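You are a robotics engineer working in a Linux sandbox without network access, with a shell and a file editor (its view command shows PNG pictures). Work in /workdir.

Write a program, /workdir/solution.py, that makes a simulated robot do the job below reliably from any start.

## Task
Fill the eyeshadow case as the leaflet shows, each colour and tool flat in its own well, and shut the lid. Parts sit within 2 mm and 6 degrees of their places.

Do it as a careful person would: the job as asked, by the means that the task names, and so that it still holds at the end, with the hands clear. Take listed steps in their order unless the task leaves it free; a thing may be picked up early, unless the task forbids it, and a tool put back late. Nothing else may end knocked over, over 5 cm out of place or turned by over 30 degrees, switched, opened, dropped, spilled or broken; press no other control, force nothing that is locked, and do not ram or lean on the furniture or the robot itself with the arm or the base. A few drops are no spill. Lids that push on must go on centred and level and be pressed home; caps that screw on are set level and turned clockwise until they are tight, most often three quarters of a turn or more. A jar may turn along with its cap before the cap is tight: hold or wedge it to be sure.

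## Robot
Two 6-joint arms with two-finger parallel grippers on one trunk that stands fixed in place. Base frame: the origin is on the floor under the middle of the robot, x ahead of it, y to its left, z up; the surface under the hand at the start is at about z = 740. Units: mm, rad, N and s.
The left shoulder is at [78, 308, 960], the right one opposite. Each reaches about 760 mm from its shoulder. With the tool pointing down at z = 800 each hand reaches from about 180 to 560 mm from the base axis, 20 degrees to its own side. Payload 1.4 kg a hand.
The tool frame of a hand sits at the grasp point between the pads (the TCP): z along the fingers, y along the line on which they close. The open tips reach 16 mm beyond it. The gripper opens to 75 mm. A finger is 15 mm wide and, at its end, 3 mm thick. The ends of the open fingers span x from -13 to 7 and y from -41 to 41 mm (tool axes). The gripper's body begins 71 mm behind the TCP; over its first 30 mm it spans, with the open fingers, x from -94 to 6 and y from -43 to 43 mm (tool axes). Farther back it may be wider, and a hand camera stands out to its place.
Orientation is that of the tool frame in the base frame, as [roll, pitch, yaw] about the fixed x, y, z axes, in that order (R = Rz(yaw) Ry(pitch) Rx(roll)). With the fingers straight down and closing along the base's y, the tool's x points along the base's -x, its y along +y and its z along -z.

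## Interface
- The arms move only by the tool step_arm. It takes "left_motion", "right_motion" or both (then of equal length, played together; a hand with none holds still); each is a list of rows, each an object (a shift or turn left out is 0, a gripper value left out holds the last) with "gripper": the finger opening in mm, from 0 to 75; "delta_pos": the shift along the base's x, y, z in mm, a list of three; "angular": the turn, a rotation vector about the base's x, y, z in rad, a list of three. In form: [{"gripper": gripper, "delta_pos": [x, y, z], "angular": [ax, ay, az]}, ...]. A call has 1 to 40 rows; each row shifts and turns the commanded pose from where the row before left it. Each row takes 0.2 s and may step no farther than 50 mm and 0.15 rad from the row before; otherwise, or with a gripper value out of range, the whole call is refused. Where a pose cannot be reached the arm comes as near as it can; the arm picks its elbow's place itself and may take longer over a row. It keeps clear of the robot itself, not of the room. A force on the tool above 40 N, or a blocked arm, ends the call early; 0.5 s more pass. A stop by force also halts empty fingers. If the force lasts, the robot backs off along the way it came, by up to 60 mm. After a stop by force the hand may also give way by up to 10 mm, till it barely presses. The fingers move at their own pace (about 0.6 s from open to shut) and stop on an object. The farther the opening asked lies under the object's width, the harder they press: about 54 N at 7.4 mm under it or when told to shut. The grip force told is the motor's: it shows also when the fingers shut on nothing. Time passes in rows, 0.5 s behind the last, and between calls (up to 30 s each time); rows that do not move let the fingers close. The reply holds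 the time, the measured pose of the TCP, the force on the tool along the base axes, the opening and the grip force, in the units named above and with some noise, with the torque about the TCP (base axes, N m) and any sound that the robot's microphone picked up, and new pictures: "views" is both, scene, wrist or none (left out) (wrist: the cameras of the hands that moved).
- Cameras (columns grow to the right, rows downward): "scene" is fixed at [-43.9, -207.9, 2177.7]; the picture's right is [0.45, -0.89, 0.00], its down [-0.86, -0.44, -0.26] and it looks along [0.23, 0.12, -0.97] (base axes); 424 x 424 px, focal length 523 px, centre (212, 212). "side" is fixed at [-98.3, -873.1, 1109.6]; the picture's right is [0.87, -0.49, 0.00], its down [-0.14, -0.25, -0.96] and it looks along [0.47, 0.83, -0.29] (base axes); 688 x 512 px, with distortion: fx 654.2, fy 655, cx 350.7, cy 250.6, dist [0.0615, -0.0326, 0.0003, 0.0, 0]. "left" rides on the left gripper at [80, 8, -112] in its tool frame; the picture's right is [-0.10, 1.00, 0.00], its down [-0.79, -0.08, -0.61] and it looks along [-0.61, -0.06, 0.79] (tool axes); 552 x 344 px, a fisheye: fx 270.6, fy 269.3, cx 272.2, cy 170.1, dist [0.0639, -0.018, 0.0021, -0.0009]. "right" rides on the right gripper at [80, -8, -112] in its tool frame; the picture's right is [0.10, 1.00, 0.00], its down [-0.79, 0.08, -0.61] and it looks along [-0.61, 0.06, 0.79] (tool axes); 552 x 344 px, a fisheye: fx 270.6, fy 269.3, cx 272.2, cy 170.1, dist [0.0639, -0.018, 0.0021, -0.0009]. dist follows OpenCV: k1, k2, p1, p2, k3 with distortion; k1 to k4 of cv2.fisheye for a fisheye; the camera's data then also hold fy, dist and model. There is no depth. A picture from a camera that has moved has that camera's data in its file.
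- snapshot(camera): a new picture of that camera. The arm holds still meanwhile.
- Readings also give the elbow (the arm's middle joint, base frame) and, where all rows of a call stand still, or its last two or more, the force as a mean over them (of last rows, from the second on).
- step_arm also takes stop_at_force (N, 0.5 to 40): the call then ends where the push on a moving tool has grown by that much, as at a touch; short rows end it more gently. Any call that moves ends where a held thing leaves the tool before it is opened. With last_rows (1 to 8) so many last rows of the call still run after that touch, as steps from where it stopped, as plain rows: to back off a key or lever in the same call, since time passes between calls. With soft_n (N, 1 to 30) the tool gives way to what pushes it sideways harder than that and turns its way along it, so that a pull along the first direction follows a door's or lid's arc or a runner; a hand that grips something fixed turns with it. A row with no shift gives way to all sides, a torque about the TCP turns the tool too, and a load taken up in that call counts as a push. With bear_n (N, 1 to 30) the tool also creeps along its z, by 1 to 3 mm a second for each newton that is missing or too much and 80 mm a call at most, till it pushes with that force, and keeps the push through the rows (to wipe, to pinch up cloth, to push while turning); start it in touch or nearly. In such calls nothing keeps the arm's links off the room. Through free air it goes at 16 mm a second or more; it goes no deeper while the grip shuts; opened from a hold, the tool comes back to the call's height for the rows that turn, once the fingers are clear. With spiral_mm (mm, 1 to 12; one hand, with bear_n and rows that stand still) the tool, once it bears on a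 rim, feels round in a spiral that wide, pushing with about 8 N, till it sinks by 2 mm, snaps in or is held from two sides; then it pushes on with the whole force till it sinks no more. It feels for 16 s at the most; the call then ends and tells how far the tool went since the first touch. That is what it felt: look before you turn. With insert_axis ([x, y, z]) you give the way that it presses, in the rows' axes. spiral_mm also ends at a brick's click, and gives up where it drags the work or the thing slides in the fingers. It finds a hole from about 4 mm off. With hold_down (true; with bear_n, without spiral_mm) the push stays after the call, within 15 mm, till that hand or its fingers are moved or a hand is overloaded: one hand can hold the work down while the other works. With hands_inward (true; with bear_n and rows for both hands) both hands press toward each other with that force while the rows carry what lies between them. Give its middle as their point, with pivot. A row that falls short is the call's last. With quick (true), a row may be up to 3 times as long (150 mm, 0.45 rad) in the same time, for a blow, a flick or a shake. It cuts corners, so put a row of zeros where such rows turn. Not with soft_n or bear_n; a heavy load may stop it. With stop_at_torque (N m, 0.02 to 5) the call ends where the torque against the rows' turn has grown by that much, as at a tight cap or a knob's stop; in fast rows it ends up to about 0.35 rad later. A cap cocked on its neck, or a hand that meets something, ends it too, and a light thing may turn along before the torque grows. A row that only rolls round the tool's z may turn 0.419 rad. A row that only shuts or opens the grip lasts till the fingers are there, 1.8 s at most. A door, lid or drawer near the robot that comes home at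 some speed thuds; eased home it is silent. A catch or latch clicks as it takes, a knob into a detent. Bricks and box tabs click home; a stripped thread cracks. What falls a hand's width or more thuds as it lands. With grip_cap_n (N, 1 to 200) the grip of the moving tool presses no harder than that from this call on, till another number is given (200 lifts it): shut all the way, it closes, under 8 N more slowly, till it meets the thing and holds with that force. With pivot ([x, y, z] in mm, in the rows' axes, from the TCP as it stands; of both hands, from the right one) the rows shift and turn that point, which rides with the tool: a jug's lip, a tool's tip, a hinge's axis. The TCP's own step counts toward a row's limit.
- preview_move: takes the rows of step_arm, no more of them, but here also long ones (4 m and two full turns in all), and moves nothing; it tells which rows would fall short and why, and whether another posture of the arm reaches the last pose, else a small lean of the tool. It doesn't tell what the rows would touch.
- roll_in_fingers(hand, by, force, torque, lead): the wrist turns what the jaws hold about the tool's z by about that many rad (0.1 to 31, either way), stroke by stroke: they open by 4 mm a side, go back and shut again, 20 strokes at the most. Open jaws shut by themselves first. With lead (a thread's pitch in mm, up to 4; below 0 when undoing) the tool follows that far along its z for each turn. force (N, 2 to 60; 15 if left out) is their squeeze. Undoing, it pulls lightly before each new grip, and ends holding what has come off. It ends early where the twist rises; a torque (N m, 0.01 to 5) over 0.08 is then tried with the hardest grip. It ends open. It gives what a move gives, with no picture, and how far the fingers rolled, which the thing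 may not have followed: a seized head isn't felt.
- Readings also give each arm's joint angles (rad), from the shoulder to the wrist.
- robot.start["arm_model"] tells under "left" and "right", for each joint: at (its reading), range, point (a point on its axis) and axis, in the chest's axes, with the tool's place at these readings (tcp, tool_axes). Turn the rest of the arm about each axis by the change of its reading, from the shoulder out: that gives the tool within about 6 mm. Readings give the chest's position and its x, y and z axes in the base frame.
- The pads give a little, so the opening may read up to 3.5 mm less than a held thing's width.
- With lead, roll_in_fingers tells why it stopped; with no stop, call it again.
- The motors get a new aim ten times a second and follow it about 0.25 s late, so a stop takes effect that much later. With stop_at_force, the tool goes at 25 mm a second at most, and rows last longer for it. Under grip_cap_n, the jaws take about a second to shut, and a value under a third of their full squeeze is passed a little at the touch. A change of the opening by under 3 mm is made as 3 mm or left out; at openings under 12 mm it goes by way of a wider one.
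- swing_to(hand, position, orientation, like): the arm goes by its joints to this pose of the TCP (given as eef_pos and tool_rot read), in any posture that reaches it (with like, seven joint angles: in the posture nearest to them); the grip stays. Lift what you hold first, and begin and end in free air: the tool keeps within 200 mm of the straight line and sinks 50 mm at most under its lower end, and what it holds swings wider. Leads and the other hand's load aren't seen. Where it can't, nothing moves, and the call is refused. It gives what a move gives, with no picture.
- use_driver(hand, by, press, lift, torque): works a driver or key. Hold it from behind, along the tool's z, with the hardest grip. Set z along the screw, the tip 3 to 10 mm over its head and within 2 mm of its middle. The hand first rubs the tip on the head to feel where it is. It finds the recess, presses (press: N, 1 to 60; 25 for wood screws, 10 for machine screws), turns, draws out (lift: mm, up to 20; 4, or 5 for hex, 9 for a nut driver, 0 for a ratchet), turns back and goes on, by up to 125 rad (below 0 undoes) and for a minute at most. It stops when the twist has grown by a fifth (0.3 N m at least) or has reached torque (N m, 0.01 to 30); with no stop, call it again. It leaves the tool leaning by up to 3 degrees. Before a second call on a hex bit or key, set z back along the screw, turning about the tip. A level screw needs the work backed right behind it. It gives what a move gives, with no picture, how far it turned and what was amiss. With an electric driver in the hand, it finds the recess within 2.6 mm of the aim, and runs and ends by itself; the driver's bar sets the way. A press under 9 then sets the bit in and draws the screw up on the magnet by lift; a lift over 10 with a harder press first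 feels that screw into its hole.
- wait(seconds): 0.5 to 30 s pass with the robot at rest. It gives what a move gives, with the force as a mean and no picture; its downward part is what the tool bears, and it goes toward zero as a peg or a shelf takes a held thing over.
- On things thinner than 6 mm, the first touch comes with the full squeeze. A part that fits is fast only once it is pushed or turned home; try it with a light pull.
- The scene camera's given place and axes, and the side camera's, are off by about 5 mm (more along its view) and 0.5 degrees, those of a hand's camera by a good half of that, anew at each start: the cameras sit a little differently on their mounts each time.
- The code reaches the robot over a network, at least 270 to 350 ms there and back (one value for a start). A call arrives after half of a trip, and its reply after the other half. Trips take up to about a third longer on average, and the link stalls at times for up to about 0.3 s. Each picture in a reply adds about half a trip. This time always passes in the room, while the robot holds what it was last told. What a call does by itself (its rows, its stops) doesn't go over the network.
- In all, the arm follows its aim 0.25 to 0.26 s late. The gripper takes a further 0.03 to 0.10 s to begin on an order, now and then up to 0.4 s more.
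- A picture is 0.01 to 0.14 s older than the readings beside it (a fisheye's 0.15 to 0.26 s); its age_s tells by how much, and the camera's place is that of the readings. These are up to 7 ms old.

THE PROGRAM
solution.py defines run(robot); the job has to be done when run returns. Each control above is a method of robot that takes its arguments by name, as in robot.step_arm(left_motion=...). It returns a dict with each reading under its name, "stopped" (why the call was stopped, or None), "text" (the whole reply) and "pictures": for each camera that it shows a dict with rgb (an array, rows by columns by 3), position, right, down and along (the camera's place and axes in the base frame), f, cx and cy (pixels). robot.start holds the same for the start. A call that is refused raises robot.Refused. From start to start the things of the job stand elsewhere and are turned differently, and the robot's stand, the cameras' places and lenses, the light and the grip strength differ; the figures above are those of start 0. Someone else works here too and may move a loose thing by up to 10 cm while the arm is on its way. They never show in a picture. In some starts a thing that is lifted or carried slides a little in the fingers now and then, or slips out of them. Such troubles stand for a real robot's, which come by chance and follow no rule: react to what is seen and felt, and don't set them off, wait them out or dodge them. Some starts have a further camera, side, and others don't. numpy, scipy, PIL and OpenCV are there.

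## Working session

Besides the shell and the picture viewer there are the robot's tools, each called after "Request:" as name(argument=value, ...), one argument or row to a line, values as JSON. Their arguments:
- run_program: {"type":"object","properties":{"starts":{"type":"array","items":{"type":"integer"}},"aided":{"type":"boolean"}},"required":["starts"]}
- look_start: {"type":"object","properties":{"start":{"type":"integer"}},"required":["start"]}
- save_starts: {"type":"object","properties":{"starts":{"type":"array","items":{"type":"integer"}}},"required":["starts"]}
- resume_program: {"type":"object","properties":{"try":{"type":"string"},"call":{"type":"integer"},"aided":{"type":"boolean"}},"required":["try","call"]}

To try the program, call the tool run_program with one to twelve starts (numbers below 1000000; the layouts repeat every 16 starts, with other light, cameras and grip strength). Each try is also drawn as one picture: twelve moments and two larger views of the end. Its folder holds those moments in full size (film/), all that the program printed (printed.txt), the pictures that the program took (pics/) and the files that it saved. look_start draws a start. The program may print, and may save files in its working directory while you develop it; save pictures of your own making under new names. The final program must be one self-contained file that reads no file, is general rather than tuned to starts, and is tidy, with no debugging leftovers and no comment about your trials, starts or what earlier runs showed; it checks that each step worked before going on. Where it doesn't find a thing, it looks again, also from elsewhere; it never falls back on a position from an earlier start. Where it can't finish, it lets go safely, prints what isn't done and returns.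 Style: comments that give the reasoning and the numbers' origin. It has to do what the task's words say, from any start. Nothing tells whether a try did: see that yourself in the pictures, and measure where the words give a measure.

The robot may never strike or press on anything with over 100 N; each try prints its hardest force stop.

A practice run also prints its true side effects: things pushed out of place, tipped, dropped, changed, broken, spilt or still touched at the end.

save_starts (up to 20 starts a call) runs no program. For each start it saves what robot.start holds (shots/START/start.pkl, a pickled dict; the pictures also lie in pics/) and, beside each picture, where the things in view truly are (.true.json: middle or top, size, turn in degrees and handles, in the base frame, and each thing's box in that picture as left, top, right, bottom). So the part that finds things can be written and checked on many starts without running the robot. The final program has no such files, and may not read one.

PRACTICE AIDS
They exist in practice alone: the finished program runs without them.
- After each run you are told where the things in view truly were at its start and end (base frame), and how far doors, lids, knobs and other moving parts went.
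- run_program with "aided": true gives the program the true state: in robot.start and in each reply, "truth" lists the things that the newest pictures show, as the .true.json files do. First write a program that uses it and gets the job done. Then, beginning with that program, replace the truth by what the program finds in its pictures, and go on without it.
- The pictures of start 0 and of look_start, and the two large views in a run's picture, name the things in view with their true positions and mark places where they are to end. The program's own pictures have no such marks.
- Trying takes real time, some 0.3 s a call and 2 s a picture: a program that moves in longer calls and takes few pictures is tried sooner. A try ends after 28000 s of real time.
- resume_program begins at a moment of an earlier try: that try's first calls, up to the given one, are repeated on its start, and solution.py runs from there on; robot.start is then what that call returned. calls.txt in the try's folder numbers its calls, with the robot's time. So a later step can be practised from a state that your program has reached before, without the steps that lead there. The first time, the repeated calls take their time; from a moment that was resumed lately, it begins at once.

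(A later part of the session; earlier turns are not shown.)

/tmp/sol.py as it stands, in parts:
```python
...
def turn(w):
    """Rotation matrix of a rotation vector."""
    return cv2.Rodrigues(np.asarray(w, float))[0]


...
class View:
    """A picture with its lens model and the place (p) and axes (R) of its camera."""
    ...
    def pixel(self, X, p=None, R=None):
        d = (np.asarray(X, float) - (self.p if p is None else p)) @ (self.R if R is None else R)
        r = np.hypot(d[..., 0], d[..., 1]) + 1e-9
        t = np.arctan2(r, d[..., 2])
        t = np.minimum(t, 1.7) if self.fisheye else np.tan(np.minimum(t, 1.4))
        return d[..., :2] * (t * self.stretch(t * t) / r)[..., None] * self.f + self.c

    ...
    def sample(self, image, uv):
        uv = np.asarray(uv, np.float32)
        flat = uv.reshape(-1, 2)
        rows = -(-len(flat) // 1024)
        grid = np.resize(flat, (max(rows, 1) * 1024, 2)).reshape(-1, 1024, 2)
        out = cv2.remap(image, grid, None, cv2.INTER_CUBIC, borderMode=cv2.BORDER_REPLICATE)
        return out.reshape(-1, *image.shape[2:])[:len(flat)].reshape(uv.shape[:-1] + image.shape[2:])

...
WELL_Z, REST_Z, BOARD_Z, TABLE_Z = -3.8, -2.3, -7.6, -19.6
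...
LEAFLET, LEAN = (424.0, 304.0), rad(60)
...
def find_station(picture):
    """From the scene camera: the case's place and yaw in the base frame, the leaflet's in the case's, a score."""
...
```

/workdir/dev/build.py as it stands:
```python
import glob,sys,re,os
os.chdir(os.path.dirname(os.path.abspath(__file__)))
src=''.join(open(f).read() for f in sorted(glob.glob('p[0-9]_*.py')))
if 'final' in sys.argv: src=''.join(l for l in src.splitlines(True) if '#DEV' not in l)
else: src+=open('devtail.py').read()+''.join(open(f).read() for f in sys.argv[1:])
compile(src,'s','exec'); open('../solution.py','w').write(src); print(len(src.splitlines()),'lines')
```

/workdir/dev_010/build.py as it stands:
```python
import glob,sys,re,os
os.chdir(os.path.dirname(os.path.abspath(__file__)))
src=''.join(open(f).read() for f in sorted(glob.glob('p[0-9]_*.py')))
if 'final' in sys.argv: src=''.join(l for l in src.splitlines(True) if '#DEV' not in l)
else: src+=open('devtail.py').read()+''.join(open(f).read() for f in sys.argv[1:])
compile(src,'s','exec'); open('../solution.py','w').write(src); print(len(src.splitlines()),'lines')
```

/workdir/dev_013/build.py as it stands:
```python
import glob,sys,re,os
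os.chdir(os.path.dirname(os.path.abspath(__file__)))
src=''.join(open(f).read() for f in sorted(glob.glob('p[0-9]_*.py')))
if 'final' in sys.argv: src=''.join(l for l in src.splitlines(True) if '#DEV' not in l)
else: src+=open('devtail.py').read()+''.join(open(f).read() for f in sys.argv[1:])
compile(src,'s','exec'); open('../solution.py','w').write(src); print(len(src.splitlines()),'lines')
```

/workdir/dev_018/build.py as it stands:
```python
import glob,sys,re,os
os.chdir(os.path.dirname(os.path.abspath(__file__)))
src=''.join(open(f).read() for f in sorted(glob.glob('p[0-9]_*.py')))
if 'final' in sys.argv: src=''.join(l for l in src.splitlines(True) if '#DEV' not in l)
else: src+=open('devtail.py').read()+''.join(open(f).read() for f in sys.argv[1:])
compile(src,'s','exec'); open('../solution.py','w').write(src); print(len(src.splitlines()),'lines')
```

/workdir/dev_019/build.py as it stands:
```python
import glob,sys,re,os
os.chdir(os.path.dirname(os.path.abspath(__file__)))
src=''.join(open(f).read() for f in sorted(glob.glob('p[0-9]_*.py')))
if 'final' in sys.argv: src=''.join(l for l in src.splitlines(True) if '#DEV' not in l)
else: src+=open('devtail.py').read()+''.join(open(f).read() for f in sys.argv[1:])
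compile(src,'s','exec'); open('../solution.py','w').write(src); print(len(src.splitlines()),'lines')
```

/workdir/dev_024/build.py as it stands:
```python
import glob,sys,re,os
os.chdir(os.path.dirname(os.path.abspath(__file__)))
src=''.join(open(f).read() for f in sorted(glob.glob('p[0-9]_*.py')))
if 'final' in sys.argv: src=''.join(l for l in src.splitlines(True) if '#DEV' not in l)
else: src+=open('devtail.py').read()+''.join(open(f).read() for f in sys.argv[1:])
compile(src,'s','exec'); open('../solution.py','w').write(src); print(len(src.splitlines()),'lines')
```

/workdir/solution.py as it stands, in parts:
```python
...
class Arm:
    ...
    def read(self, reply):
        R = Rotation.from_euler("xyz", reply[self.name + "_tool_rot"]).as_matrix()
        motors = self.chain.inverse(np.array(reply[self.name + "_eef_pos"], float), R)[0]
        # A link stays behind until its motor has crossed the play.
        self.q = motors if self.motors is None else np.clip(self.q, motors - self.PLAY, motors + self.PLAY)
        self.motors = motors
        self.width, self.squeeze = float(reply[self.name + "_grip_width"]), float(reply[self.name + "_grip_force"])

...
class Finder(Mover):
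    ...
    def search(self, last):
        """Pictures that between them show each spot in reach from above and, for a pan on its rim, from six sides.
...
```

```bash
cd /workdir; cat dev/p8_find.py
```

```text
# ---------------------------------------------------------------- seeing where things are

class Finder(Mover):
    """The arms as carriers of their cameras, and a memory of what these have seen."""

    def __init__(self, robot):
        super().__init__(robot)
        self.seen = []  # for each loose thing its possible poses, best first
        self.carried = set()  # the names of those that have been picked up

    def set_up(self):
        for arm in self.arms:
            self.park(arm)
        for _ in range(3):
            p, yaw, leaflet, score = find_station(self.robot.snapshot(camera="scene")["pictures"]["scene"])
            if score > 0.45:
                break
        else:
            raise Stuck("the case is not in the scene camera's picture")
        LOG('station', p, yaw, leaflet, score) #DEV
        for arm in self.arms:
            arm.origin, arm.yaw = p, yaw
        case.p, case.R = np.zeros(3), np.eye(3)
        self.room = Room(leaflet, [arm.base() for arm in self.arms])
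        for arm in self.arms:
            self.calibrate(arm)

    def calibrate(self, arm):
        """Learn the arm's and the camera's errors: from the fingers over the light board, then from the case."""
        def from_above(x, y, z, yaw, opening, pitch=0):
            p = np.array([x, y * arm.side, z], float)
            poses = [(p, tool_axes(arm.bearing(p) + yaw * arm.side, rad(a))) for a in range(pitch, 50, 4)]
            self.travel(arm, *min(poses, key=lambda pose: arm.effort(*pose)), opening)
            return self.look(arm)

        fingers = [from_above(-30, 250, 110, 0.3, 75)]
        self.grip(arm, 30)
        fingers.append(self.look(arm))
        arm.find_fingers(fingers[0])
        # The first picture has to show an end of the case, or it could be anywhere along its sides.
        for first in ((-40, 150, 150, 0, 75), (-20, 190, 190, -0.6, 75), (-70, 90, 190, 0.6, 75)):
            arm.errors[:12], cases = 0, []
            for stop in (first, (-10, 60, 75, 0.8, 45), (0, 40, 70, -0.5, 45), (-10, 110, 65, 1.3, 45),
                         (10, 100, 100, -1.0, 45), (30, 10, 60, 0.2, 45, 24), (20, 130, 50, 0.4, 45)):
                cases.append(from_above(*stop))
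                arm.find_case(cases[-1], 64 if len(cases) == 1 else 24)
                arm.calibrate(cases, fingers, (14, 8, 5))
            support = arm.calibrate(cases, fingers, (3, 3))
            LOG('calibrated', arm.name, support, arm.errors) #DEV
            if support > 0.75:
                break
        else:
            raise Stuck(f"the {arm.name} camera does not agree with its arm")
        arm.learnt, arm.lens = arm.errors.copy(), cases[-1]
        for view in fingers[:1] + cases[::2]:
            arm.place(view)
            view.board = board_colour(view) if board_colour(view) is not None else view.board
            self.note(view)
        for x, y in ((235, 250), (-70, 280), (-90, 90)):
            self.note(self.look_at(arm, np.array([x, y * arm.side, BOARD_Z]), 270))

    def note(self, view, near=None, radius=0.0):
        """Enter the things in a picture, or those round a place; better sights replace earlier ones of the same spot."""
        # The leaflet's drawings and the robot's own parts can look like pans.
        found = [fits for fits in find_pans(view, near, radius) + find_tools(view)
                 if self.room.fixed(view.on_level(view.pixel(fits[0].p), TABLE_Z + 20)) > -8 and not self.at_home(fits[0])]
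        for fits in found:
            self.weigh(fits)
            # From behind, a pan on its rim mirrors other colours; that sight must not keep out the one of its face.
            same = [old for old in self.seen if np.linalg.norm(old[0].p - fits[0].p) < 14]
            worse = [old for old in same if fits[0].doubt < old[0].doubt + 1.5 * (near is not None)]
            if all(old in worse or old[0].name != fits[0].name for old in same):
                self.seen = [old for old in self.seen if old not in worse] + [fits]
        self.forget()
        LOG('note', [(f[0].name, *f[0].p.round().astype(int).tolist(), round(np.degrees(f[0].tilt)), str(round(f[0].doubt, 1))) for f in found if f[0].doubt < 5]) #DEV
        return found

    def at_home(self, fit):
        """Whether a sight is of a thing that is known to be in its well."""
        view = fit.sights[-1].view
        spot = view.on_level(view.pixel(fit.p), WELL_Z + HEIGHT)
        return any(SHAPE[name].distance(spot, *case.seat(name)) < 1 + 6 * SHAPE[name].tool for name in self.room.filled)

    def weigh(self, fits):
        """Add to each sight what else is known."""
        for fit in fits:
            # Once the true white or grey is in its well, what looks like it can only be a pan's bare back.
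            if fit.name in NEUTRAL and fit.name in self.room.filled:
                fit.name = "metal"
            # The case's dark slots make shapes of their own. Little lies on it but what has been carried there.
            unlikely = case.distance(fit.p) < 0 and (fit.name not in self.carried or fit.tilt > 0.9)
            fit.doubt += 3 * (self.room.fixed(fit.p) < -3 or unlikely)

    def expect(self, fit, name, p, R):
        """Enter a thing where it has just been let go, to be looked for there first, and from its powder's side."""
        guess = copy.copy(fit)
        if fit.name == "metal":
            p, R = p - HEIGHT * R[:, 2], R * [1, -1, -1]
        guess.name, guess.p, guess.R, guess.sights, guess.doubt, guess.flat = name, p, R, [], 3.9, False
        self.seen.append([guess])
        self.forget()

    def forget(self, place=None):
        """Drop what was seen at a place, and renew the list of what the hands must keep off."""
        if place is not None:
            self.seen = [fits for fits in self.seen if np.linalg.norm((fits[0].p - place)[:2]) > 14]
        best = {fit.name: fit for fit in sorted((fits[0] for fits in self.seen), key=lambda f: -f.doubt) if fit.name not in self.room.filled}
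        self.room.loose = [f[0] for f in self.seen if f[0].doubt < (5 if f[0] is best.get(f[0].name) else 3)]

    def nearer_arm(self, p):
        return min(self.arms, key=lambda arm: np.linalg.norm((p - arm.base())[:2]) - 60 * (arm is self.busy))

    def inspect(self, fits):
        """Look at a thing from near, and from a second side if one picture leaves its pose open. None if it is gone."""
        arm, earlier = self.nearer_arm(fits[0].p), [copy.copy(sight) for sight in fits[0].sights[-1:]]
        arm.errors = arm.learnt.copy()
        # The earlier sight may be from afar and from the other arm, yet it helps to tell which way a pan leans.
        for sight in earlier:
            sight.sway = 4.0
        sights, eyes, chances = earlier[:], [sight.view.p for sight in earlier], 1 + (fits[0].doubt < 4)
        for _ in range(4):
            place, rivals = fits[0].p, [f for f in fits if f.cost < fits[0].cost + 12]
            self.forget(place)
            self.room.loose.append(fits[0])
            try:
                view = self.look_at(arm, place, facing=[f.R[:, 2] for f in rivals[:2]], avoid=eyes, opening=max(arm.opening, 45))
            except Stuck:
                return None
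            eyes.append(view.p)
            new = [f for f in self.note(view, place, 110) if np.linalg.norm(f[0].p - place) < 16]
            chances = np.inf if new else chances - 1
            if not chances:
                return None
            if not new:
                continue
            new = min(new, key=lambda f: f[0].doubt + (f[0].name != fits[0].name))
            shape = new[0].shape
            if new[0].flat and fits[0].flat and new[0].name == fits[0].name != "metal" and new[0].floor == fits[0].floor:
                return new[0]
            if shape is not fits[0].shape:
                sights, fits = [], []
            sights.append(new[0].sights[-1])
            joint = [rest(shape, sights, f.p, f.R) for f in new + fits * (not shape.tool)]
            fits = distinct(f for f in joint if f and f.support > 0.7 and named(f).name != "well")
            self.weigh(fits)
            if not fits:
                fits, sights = new, sights[-1:]
            elif sum(s not in earlier for s in sights) > 1:
                break
        self.forget(fits[0].p)
        self.seen.append(fits[:1])
        self.forget()
        return fits[0]

    def search(self, last):
        """Pictures that between them show each spot in reach from above and, for a pan on its rim, from six sides.

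        Each is the one that shows the most of what is yet unseen; spots near a thing's `last` place count most.
        """
        def grid(xs, ys, z):
            return np.array([[x, y, z] for x in xs for y in ys], float)

        X = grid(range(-150, 341, 35), range(-490, 491, 35), BOARD_Z)
        X = X[(self.room.fixed(X + 12 * UP) > 0) & (np.min([np.linalg.norm(X - a.base(), axis=1) for a in self.arms], 0) < 760)]
        sides = np.array([UP, *map(heading, np.arange(6) * np.pi / 3)])
        unseen = (0.05 + np.exp(-np.square(X - last).sum(1) / 130 ** 2))[:, None] * [8, 1, 1, 1, 1, 1, 1]
        stops = []
        for arm in self.arms:
            arm.errors = arm.learnt.copy()
            for p in grid(range(-150, 271, 105), range(-525, 526, 105), 70):
                for R in (tool_axes(arm.bearing(p) + rad(a), rad(b)) for a in (0, -55, 55, -100, 100) for b in (-25, 0, 20, 40)):
                    if arm.effort(p, R) < 5 and self.room.crowding(p - 10 * UP, R, 45) == 0:
                        eye, axes = arm.camera(arm.joints(p, R)[0])
                        clear = arm.lens.shows(arm.lens.pixel(X, eye, axes), 25) & (np.linalg.norm(eye - X, axis=1) < 310)
                        stops.append((arm, p, R, clear[:, None] & (unit(eye - X) @ sides.T > 0.48)))
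        for _ in range(40):
            worth = [unseen[shown].sum() / (1 + np.linalg.norm(p - arm.pose()[0]) / 900 + 0.5 * (arm is not self.busy))
                     for arm, p, _, shown in stops]
            arm, p, R, shown = stops.pop(int(np.argmax(worth)))
            arm.errors = arm.learnt.copy()
            if self.travel(arm, p, R, 45):
                unseen[shown] *= 0.2
                yield self.look(arm)

    def find(self, name, last):
        """A thing's pose from near; or that of a pan of its shape which shows only its metal back.

        The longer the search, the more doubtful the sights that are followed up. Bare metal can look like white or
        grey, so white is taken late, and so is metal while one of the two is wanted.
        """
        def doubt(fit):
            extra = {name: 1.5 * (name == "white"), "metal": max(2, fit.doubt - 0.5) + 2 * (name in NEUTRAL and fit.flat)}
            return fit.doubt + extra.get(fit.name, np.inf) if fit.shape is SHAPE[name] else np.inf

        views, limit, inspected = self.search(last), 4.5, []
        for _ in range(70):
            fits = min(self.seen, key=lambda fits: doubt(fits[0]), default=None)
            if fits and doubt(fits[0]) < limit:
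                if fits[0] in inspected:
                    return fits[0]
                fit = self.inspect(fits)
                inspected.append(fit)
                if fit is None or fit.doubt > 5.5:
                    self.forget((fit or fits[0]).p)
                if fit is None and doubt(fits[0]) < 3.5:
                    views = self.search(fits[0].p)
                continue
            view = next(views, None)
            if view is None:
                break
            self.note(view)
            limit = min(limit + 0.2, 8)
        raise Stuck(f"the {name} is not to be seen")

    def trim(self, arm, view, but=None):
        return arm.trim(view, [name for name in WELL if name not in self.room.filled and name != but])

    def find_case(self, arm):
        """Look for the case from higher up, as far round its last place as it may have been moved."""
        for distance in (260, 330):
            view = self.look_at(arm, case.p, distance)
            edge = placed(case_outline(case.local(view.p))[::3], np.zeros(3), case.R)
            case.p, yaw, _ = match(view, [(cv2.GaussianBlur(view.grey, (0, 0), 2), edge)], around(case.p[0], 120, 5),
                                   around(case.p[1], 120, 5), around(0, 0.6, 0.04), 6)
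            case.R = turn(yaw * UP) @ case.R
            LOG('case found at', case.p, yaw) #DEV
            if self.trim(arm, view):
                return
        raise Stuck("the case is not to be seen")

    def sits(self, arm, view, name):
        """Whether a thing lies in its well, by this picture and, if that leaves it open, by more from other sides.

        In the well it has 1 mm of play. With an edge on the rim it would be 3.8 mm higher at that side.
        """
        shape, sights, eyes = SHAPE[name], [], []
        while True:
            fit = seated(self.trim(arm, view, name), name)
            if fit:
                sights += fit.sights
                amiss = misplaced(Fit(shape, sights, WELL[name], SEATED, AT_WELL, WELL_Z, 0.4, steady=True), name)
                LOG('sits?', name, len(sights), amiss, fit.p - WELL[name], np.degrees(fit.R[:2, 2]), fit.grow, fit.support) #DEV
                # One picture cannot tell a raised end of a tool from one that lies aside.
                if len(sights) > shape.tool and amiss < 1.5 + 0.2 * len(sights):
                    self.forget(case.seat(name)[0])
                    self.room.filled.append(name)
                    return True
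                if len(sights) > shape.tool and amiss > 5 - len(sights):
                    return False
            else: #DEV
                LOG('sits?', name, 'no outline') #DEV
            eyes.append(view.p)
            if len(eyes) == 2 + bool(sights):
                return False
            view = self.look_at(arm, case.seat(name)[0], 150, facing=[unit([-0.6, 0, 1])] * shape.tool, avoid=eyes, opening=max(arm.opening, 45))


AT_WELL = np.array([3, 3, 3, 12, 12, 4])


def seated(view, name):
    """A thing at its well, in a view that is relative to the case; None if it does not show there."""
    fit = view and follow(view, SHAPE[name], WELL[name], SEATED, (7, 4, 2.5), AT_WELL, floor=WELL_Z, dark=True)
    return fit if fit and fit.sights[0].shown > 0.6 and may_be(fit, name) else None


def misplaced(fit, name):
    """By how many mm a thing at its well is higher at one side, or off the middle.

    A pan that is not home shows it by its tilt, a tool, whose thin tip can overhang the rim, by its place; so the
    other measure is given some grace.
    """
    rise, off = np.ptp(fit.shape.corners @ fit.R[2]), np.linalg.norm((fit.p - WELL[name])[:2])
    return max(rise - 0.9, off) if fit.shape.tool else max(rise, off - 0.7)
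```

```bash
cd /workdir; cat dev/an.py
```

```text
import sys,re,glob
# compact story of a run: an.py 016 [starts]
run=sys.argv[1]
for d in sorted(glob.glob(f'/workdir/runs/{run}_start*')):
    if sys.argv[2:] and d.split('start')[-1] not in sys.argv[2:]: continue
    out=[];t0=0;cur=''
    for l in open(d+'/log.txt'):
        w=l.split()
        if len(w)<3 or not w[0].isdigit(): out.append(l.rstrip()[:150]); continue
        k=w[2]; t=int(w[1])
        if k=='layout': out.append(f'== {d[-11:]} layout {w[3]}')
        elif k=='calibrated': t0=t
        elif k=='found': cur+=f' |{w[0]}'+('M' if w[3]=='metal' else '')
        elif k=='plan': cur+=(w[5][1] if w[5]!='None' else 'X')+('' if w[-1]=='True' else '*')
        elif k=='note': cur+='n' if not cur.endswith('n') else ''; 
        elif k=='touch': cur+='t'
        elif k=='round': cur+='r'
        elif k=='closed': cur+='C'
        elif k=='gone': cur+='(gone)'
        elif k=='blind': cur+='b'
        elif k=='entry': cur+='E'
        elif k=='settle' and 'E' in cur.split('|')[-1]: cur+='s'
        elif k=='held' and cur and cur[-1] in 'sd': cur+='d'
        elif k=='sits?': cur+='?'
        elif k=='shove': cur+='S'
        elif k=='put': cur+='P'
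        elif k=='NOT': cur+='-' if w[3]=='SEATED' else '(NH)'
        elif k in('LOST','STOPPED','tight','case','CHECK','anchor'): cur+=f'({k})'
        elif k in('DONE','FAILED','CAP'): out.append(f"{(w[3] if len(w)>3 else '')[:5]} {'' if k=='DONE' else k} {t-t0}s{cur}"); cur=''; t0=t
        elif k in('swept','pressed','END','TOUCH'): out.append(l.strip()[:120])
    if cur: out.append(cur)
    print('\n'.join(out))
```

```bash
cd /workdir/dev; cat > t_leaf.py <<'EOF'
from lib import *
tiles=[]
for s in range(16):
    S=pickle.load(open(f'../shots/{s}/start.pkl','rb'))
    p,yaw,(at,t),sc=find_station(S['pictures']['scene'])
    best=None
    for cam in ('scene',):
        v=View(S['pictures'][cam])
        u,w=np.meshgrid(np.linspace(LEAFLET[0]/2,-LEAFLET[0]/2,318),np.linspace(LEAFLET[1],0,228))
        X=np.stack([w*np.cos(LEAN),u,w*np.sin(LEAN)+TABLE_Z],-1)@turn([0,0,t]).T+at
        X=X@turn([0,0,yaw]).T+p
        tiles.append(np.clip(v.sample(v.rgb,v.pixel(X)),0,255).astype(np.uint8))
im=np.vstack([np.hstack(tiles[k:k+4]) for k in range(0,16,4)])
cv2.imwrite('../v/leaf16.png',im[...,::-1])
EOF
python3 t_leaf.py
```

```text
(no output)
```

View /workdir/v/leaf16.png

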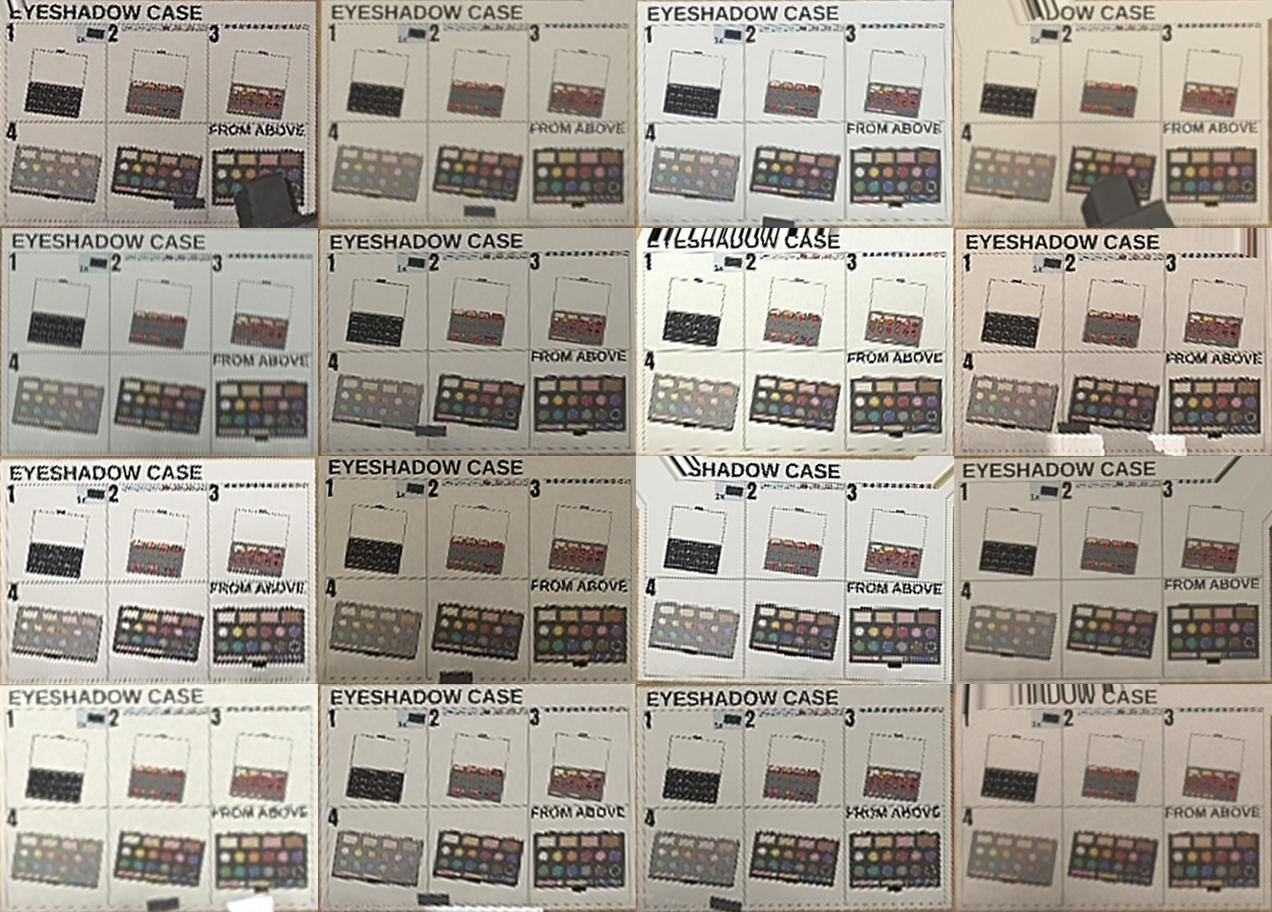

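```bash
cd /workdir; grep -l Traceback runs/0[12][0-9]_*/log.txt runs/03*/log.txt 2>/dev/null; cd dev; python3 build.py final; cd ..; python3 -m pyflakes solution.py 2>&1 | head; awk '{ if (length($0)>130) print FNR": "length($0) }' solution.py | tr '\n' ' '; echo; awk '{ if (length($0)>120) n++ } END {print n}' solution.py; grep -n "LOG\|DEV\|globals" solution.py; python3 - <<'EOF'
import ast,re
src=open('/workdir/solution.py').read(); t=ast.parse(src)
for f in ast.walk(t):
    if isinstance(f,ast.FunctionDef):
        st={n.id for n in ast.walk(f) if isinstance(n,ast.Name) and isinstance(n.ctx,ast.Store)}|{a.arg for a in f.args.args}
        ld={n.id for n in ast.walk(f) if isinstance(n,ast.Name) and isinstance(n.ctx,ast.Load)}
        u=st-ld-{'_','self'}
        if u: print('unused',f.name,u)
        if len(re.findall(r'\b'+f.name+r'\b',src))<2: print('uncalled',f.name)
for n in set(re.findall(r'\b[A-Z][A-Z_]{2,}\b',src)):
    if len(re.findall(r'\b'+n+r'\b',src))<2: print('const',n)
for n in set(re.findall(r'\.(\w+)\b',src)):
    if re.search(r'self\.'+n+r'\b',src) and len(re.findall(r'\.'+n+r'\b',src))<2: print('attr',n)
EOF
```

```text
runs/029_start74/log.txt
python3.13: No module named pyflakes
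570: 132 668: 133 1028: 144 1047: 131 1139: 131 1146: 141 1206: 138 1237: 131 1381: 133 1451: 138 1467: 136 1478: 133 1533: 137 1686: 167 1718: 141 1866: 145 1906: 132 1966: 138 1969: 306 1975: 134 2042: 132 2054: 132 2107: 143 2121: 201 2283: 143 2284: 133 2322: 141 2358: 185 2364: 322 2377: 211 2384: 170 
77
591:        LOG('trim', x, support) #DEV
1139:                LOG('STOPPED', self.reply["stopped"], arm.name, arm.pose()[0], arm.pose()[1][:, 2], np.degrees(arm.q).round()) #DEV
1158:            LOG('anchor refused', why) #DEV
1168:            LOG('not still', arm.pose()[0] - before) #DEV
1206:        LOG('  settle', (arm.pose()[0] - p) @ turn([0, 0, arm.bearing(p)]), (goal - arm.q) * 1e3, (lag * 1e3).round(), sinking * way) #DEV
1234:                LOG('  level', (arm.pose()[0] - p) @ turn([0, 0, arm.bearing(p)])) #DEV
1264:        LOG('tight route', best[0]) #DEV
1631:        LOG('station', p, yaw, leaflet, score) #DEV
1660:            LOG('calibrated', arm.name, support, arm.errors) #DEV
1686:        LOG('note', [(f[0].name, *f[0].p.round().astype(int).tolist(), round(np.degrees(f[0].tilt)), str(round(f[0].doubt, 1))) for f in found if f[0].doubt < 5]) #DEV
1837:            LOG('case found at', case.p, yaw) #DEV
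1853:                LOG('sits?', name, len(sights), amiss, fit.p - WELL[name], np.degrees(fit.R[:2, 2]), fit.grow, fit.support) #DEV
1861:            else: #DEV
1862:                LOG('sits?', name, 'no outline') #DEV
1931:        LOG('plan', fit.name, best[0], best[1] and (best[1].arm.name, best[1].kind, best[1].cost), best[2]) #DEV
1950:        LOG('hindrance', other.name, other.p, other.doubt) #DEV
1969:                import pickle; pickle.dump(dict(errors=[a.errors for a in self.arms], origin=self.arms[0].origin, yaw=self.arms[0].yaw, leaflet=self.room.leaflet, loose=[(f.name, f.p, f.R) for f in self.room.loose], p=fit.p, R=fit.R, refused=[a.refused for a in self.arms]), open('noshove.pkl', 'wb')) #DEV
1971:            LOG('shove', cost, fit.p, p, end, R[:, 2], R[:, 1], arm.joints(p, R)[1]) #DEV
1976:            LOG('shove sight', now and (now.p - fit.p, now.grow, now.support)) #DEV
1984:        LOG('shoved', arm.pose()[0] - end) #DEV
1992:            LOG('blind') #DEV
1998:            LOG('gone', now and now.name) #DEV
2001:        LOG('sight', at, now.p - at, np.degrees(turned), now.support, now.grow) #DEV
2031:                LOG('touch', miss) #DEV
2041:            LOG('round it', miss) #DEV
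2069:        LOG('closed', arm.width, arm.squeeze) #DEV
2076:            LOG('NOT HELD', arm.width) #DEV
2107:            LOG('held', grip.at, grip.axes[:, 2], 'moved', fit.p - at, np.degrees(turn_of(fit.R @ axes.T)), 'grow', fit.grow, fit.support) #DEV
2108:        else: #DEV
2109:            LOG('not felt', fit) #DEV
2121:            LOG('   off', entry.walls @ d, d @ np.cross(UP, entry.ahead), d[2], 'sunk', sunk, np.degrees(turn_of(grip.thing()[1] @ entry.pose()[1].T)), 'tips', tip_height(*arm.pose(), grip.width)) #DEV
2139:                off() #DEV
2173:            LOG('entry', name, ways[0].cost, ways[0].headroom, ways[0].ahead, np.degrees(np.arccos(ways[0].axes[2, 2]))) #DEV
2191:        LOG('put down', at, axes[:, 2], ways[0][0]) #DEV
2214:            LOG('found', fit.name, fit.p, fit.R[:, 2], fit.floor, fit.flat, fit.doubt) #DEV
2232:                LOG('NOT SEATED', name) #DEV
2239:                LOG('LOST', grip.arm.pose()[0], grip.arm.width) #DEV
2254:                LOG('CHECK FAILED', name) #DEV
2261:            LOG('straddles', arm.pose()[0] - p, self.reply[arm.name + '_contact_force']) #DEV
2262:            if globals().get('LIDPICS'): self.look(arm) #DEV
2264:        LOG('swept', arm.pose()[0] - way[-1][0], self.reply[arm.name + '_contact_force']) #DEV
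2268:        LOG('backed', arm.pose()[0] - p, self.reply[arm.name + '_contact_force']) #DEV
2269:        if globals().get('LIDPICS'): self.look(arm) #DEV
2289:        LOG('pressed', height, self.clicked, self.reply[arm.name + '_contact_force']) #DEV
2313:                        LOG('DONE', name) #DEV
2316:                    LOG('FAILED', name, why) #DEV
2346:def LOG(*a):
2353:            if _S['t']>globals().get('CAP',1500): raise KeyboardInterrupt('CAP')
2359:            if odd and k!='snapshot': LOG('TEXT',[l[:260] for l in odd])
2372:    try: (globals().get('experiment') or _run)(_Rec(robot))
2373:    except KeyboardInterrupt: LOG('CAP'); print('cap')
2374:    except Exception: LOG(_tb.format_exc()); print(_tb.format_exc()[-500:])
2375:    LOG('END cpu',_tm.process_time()-t)
2398:    try: j.fill(name); LOG('DONE',name)
2399:    except Stuck as why: LOG('FAILED',name,why); j.release()
unused station_only {'survey', 'score'}
uncalled __getattr__
unused stop {'fit', 'name'}
const STOPPED
const LOST
const HELD
const END
const INTER_CUBIC
const MORPH_OPEN
const TEXT
const LID_LENGTH
const BORDER_REPLICATE
const CHECK
const MORPH_CLOSE
attr shut
attr reach_round
attr check
attr raise_lid
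attr at_home
attr slide_in
attr expect
attr drag
attr clear_away
attr shove
attr scrape
attr anchor
attr find
attr hindrance
attr set_up
attr MOUNT
attr press_lidTraceback (most recent call last):
  File "/workdir/dev/build.py", line 6, in <module>
    compile(src,'s','exec'); open('../solution.py','w').write(src); print(len(src.splitlines()),'lines')
    ~~~~~~~^^^^^^^^^^^^^^^^
  File "s", line 2218
    def raise_lid(self, arm):
IndentationError: expected an indented block after 'if' statement on line 2216
```

```bash
cd /workdir; grep -A24 Traceback runs/029_start74/log.txt | cut -c1-200; grep -B6 Traceback runs/029_start74/log.txt | cut -c1-200
```

```text
28 90 Traceback (most recent call last):
  File "solution.py", line 2338, in run
    try: (globals().get('experiment') or _run)(_Rec(robot))
         ~~~~~~~~~~~~~~~~~~~~~~~~~~~~~~~~~~~~~^^^^^^^^^^^^^
  File "solution.py", line 2361, in experiment
    n=which(robot); name={10:'purple',2:'yellow',13:'grey',1:'purple',11:'grey'}[n]
                         ~~~~~~~~~~~~~~~~~~~~~~~~~~~~~~~~~~~~~~~~~~~~~~~~~~~~~~~^^^
KeyError: 14

28 90 END cpu 30.94
22 54 note ((champagne -204 -32 -3 16 4.1))
22 54 note ()
22 54 note ((teal 71 206 1 0 1.7) (grey 126 206 1 0 2.4) (green 19 235 1 0 2.7))
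24 76 note ((purple 253 313 -11 0 1.8) (yellow 199 197 1 0 2.2) (grey 129 208 1 0 2.5) (grey 180 208 4 10 5.0))
26 82 note ((green 19 236 1 0 1.9) (blue -31 226 1 0 2.0) (metal -138 223 -11 0 2.5) (brown -38 355 -5 33 2.5) (white -118 351 -4 36 1.5) (pink -125 301 -6 89 3.1) (grey 126 208 2 0 2.7))
28 90 note ((green 20 236 1 0 1.8) (blue -30 225 1 0 1.8) (teal 72 206 1 0 2.0) (rose -101 -269 1 0 2.9) (grey 127 206 1 0 3.6) (champagne 217 150 4 6 5.0))
28 90 Traceback (most recent call last):
```

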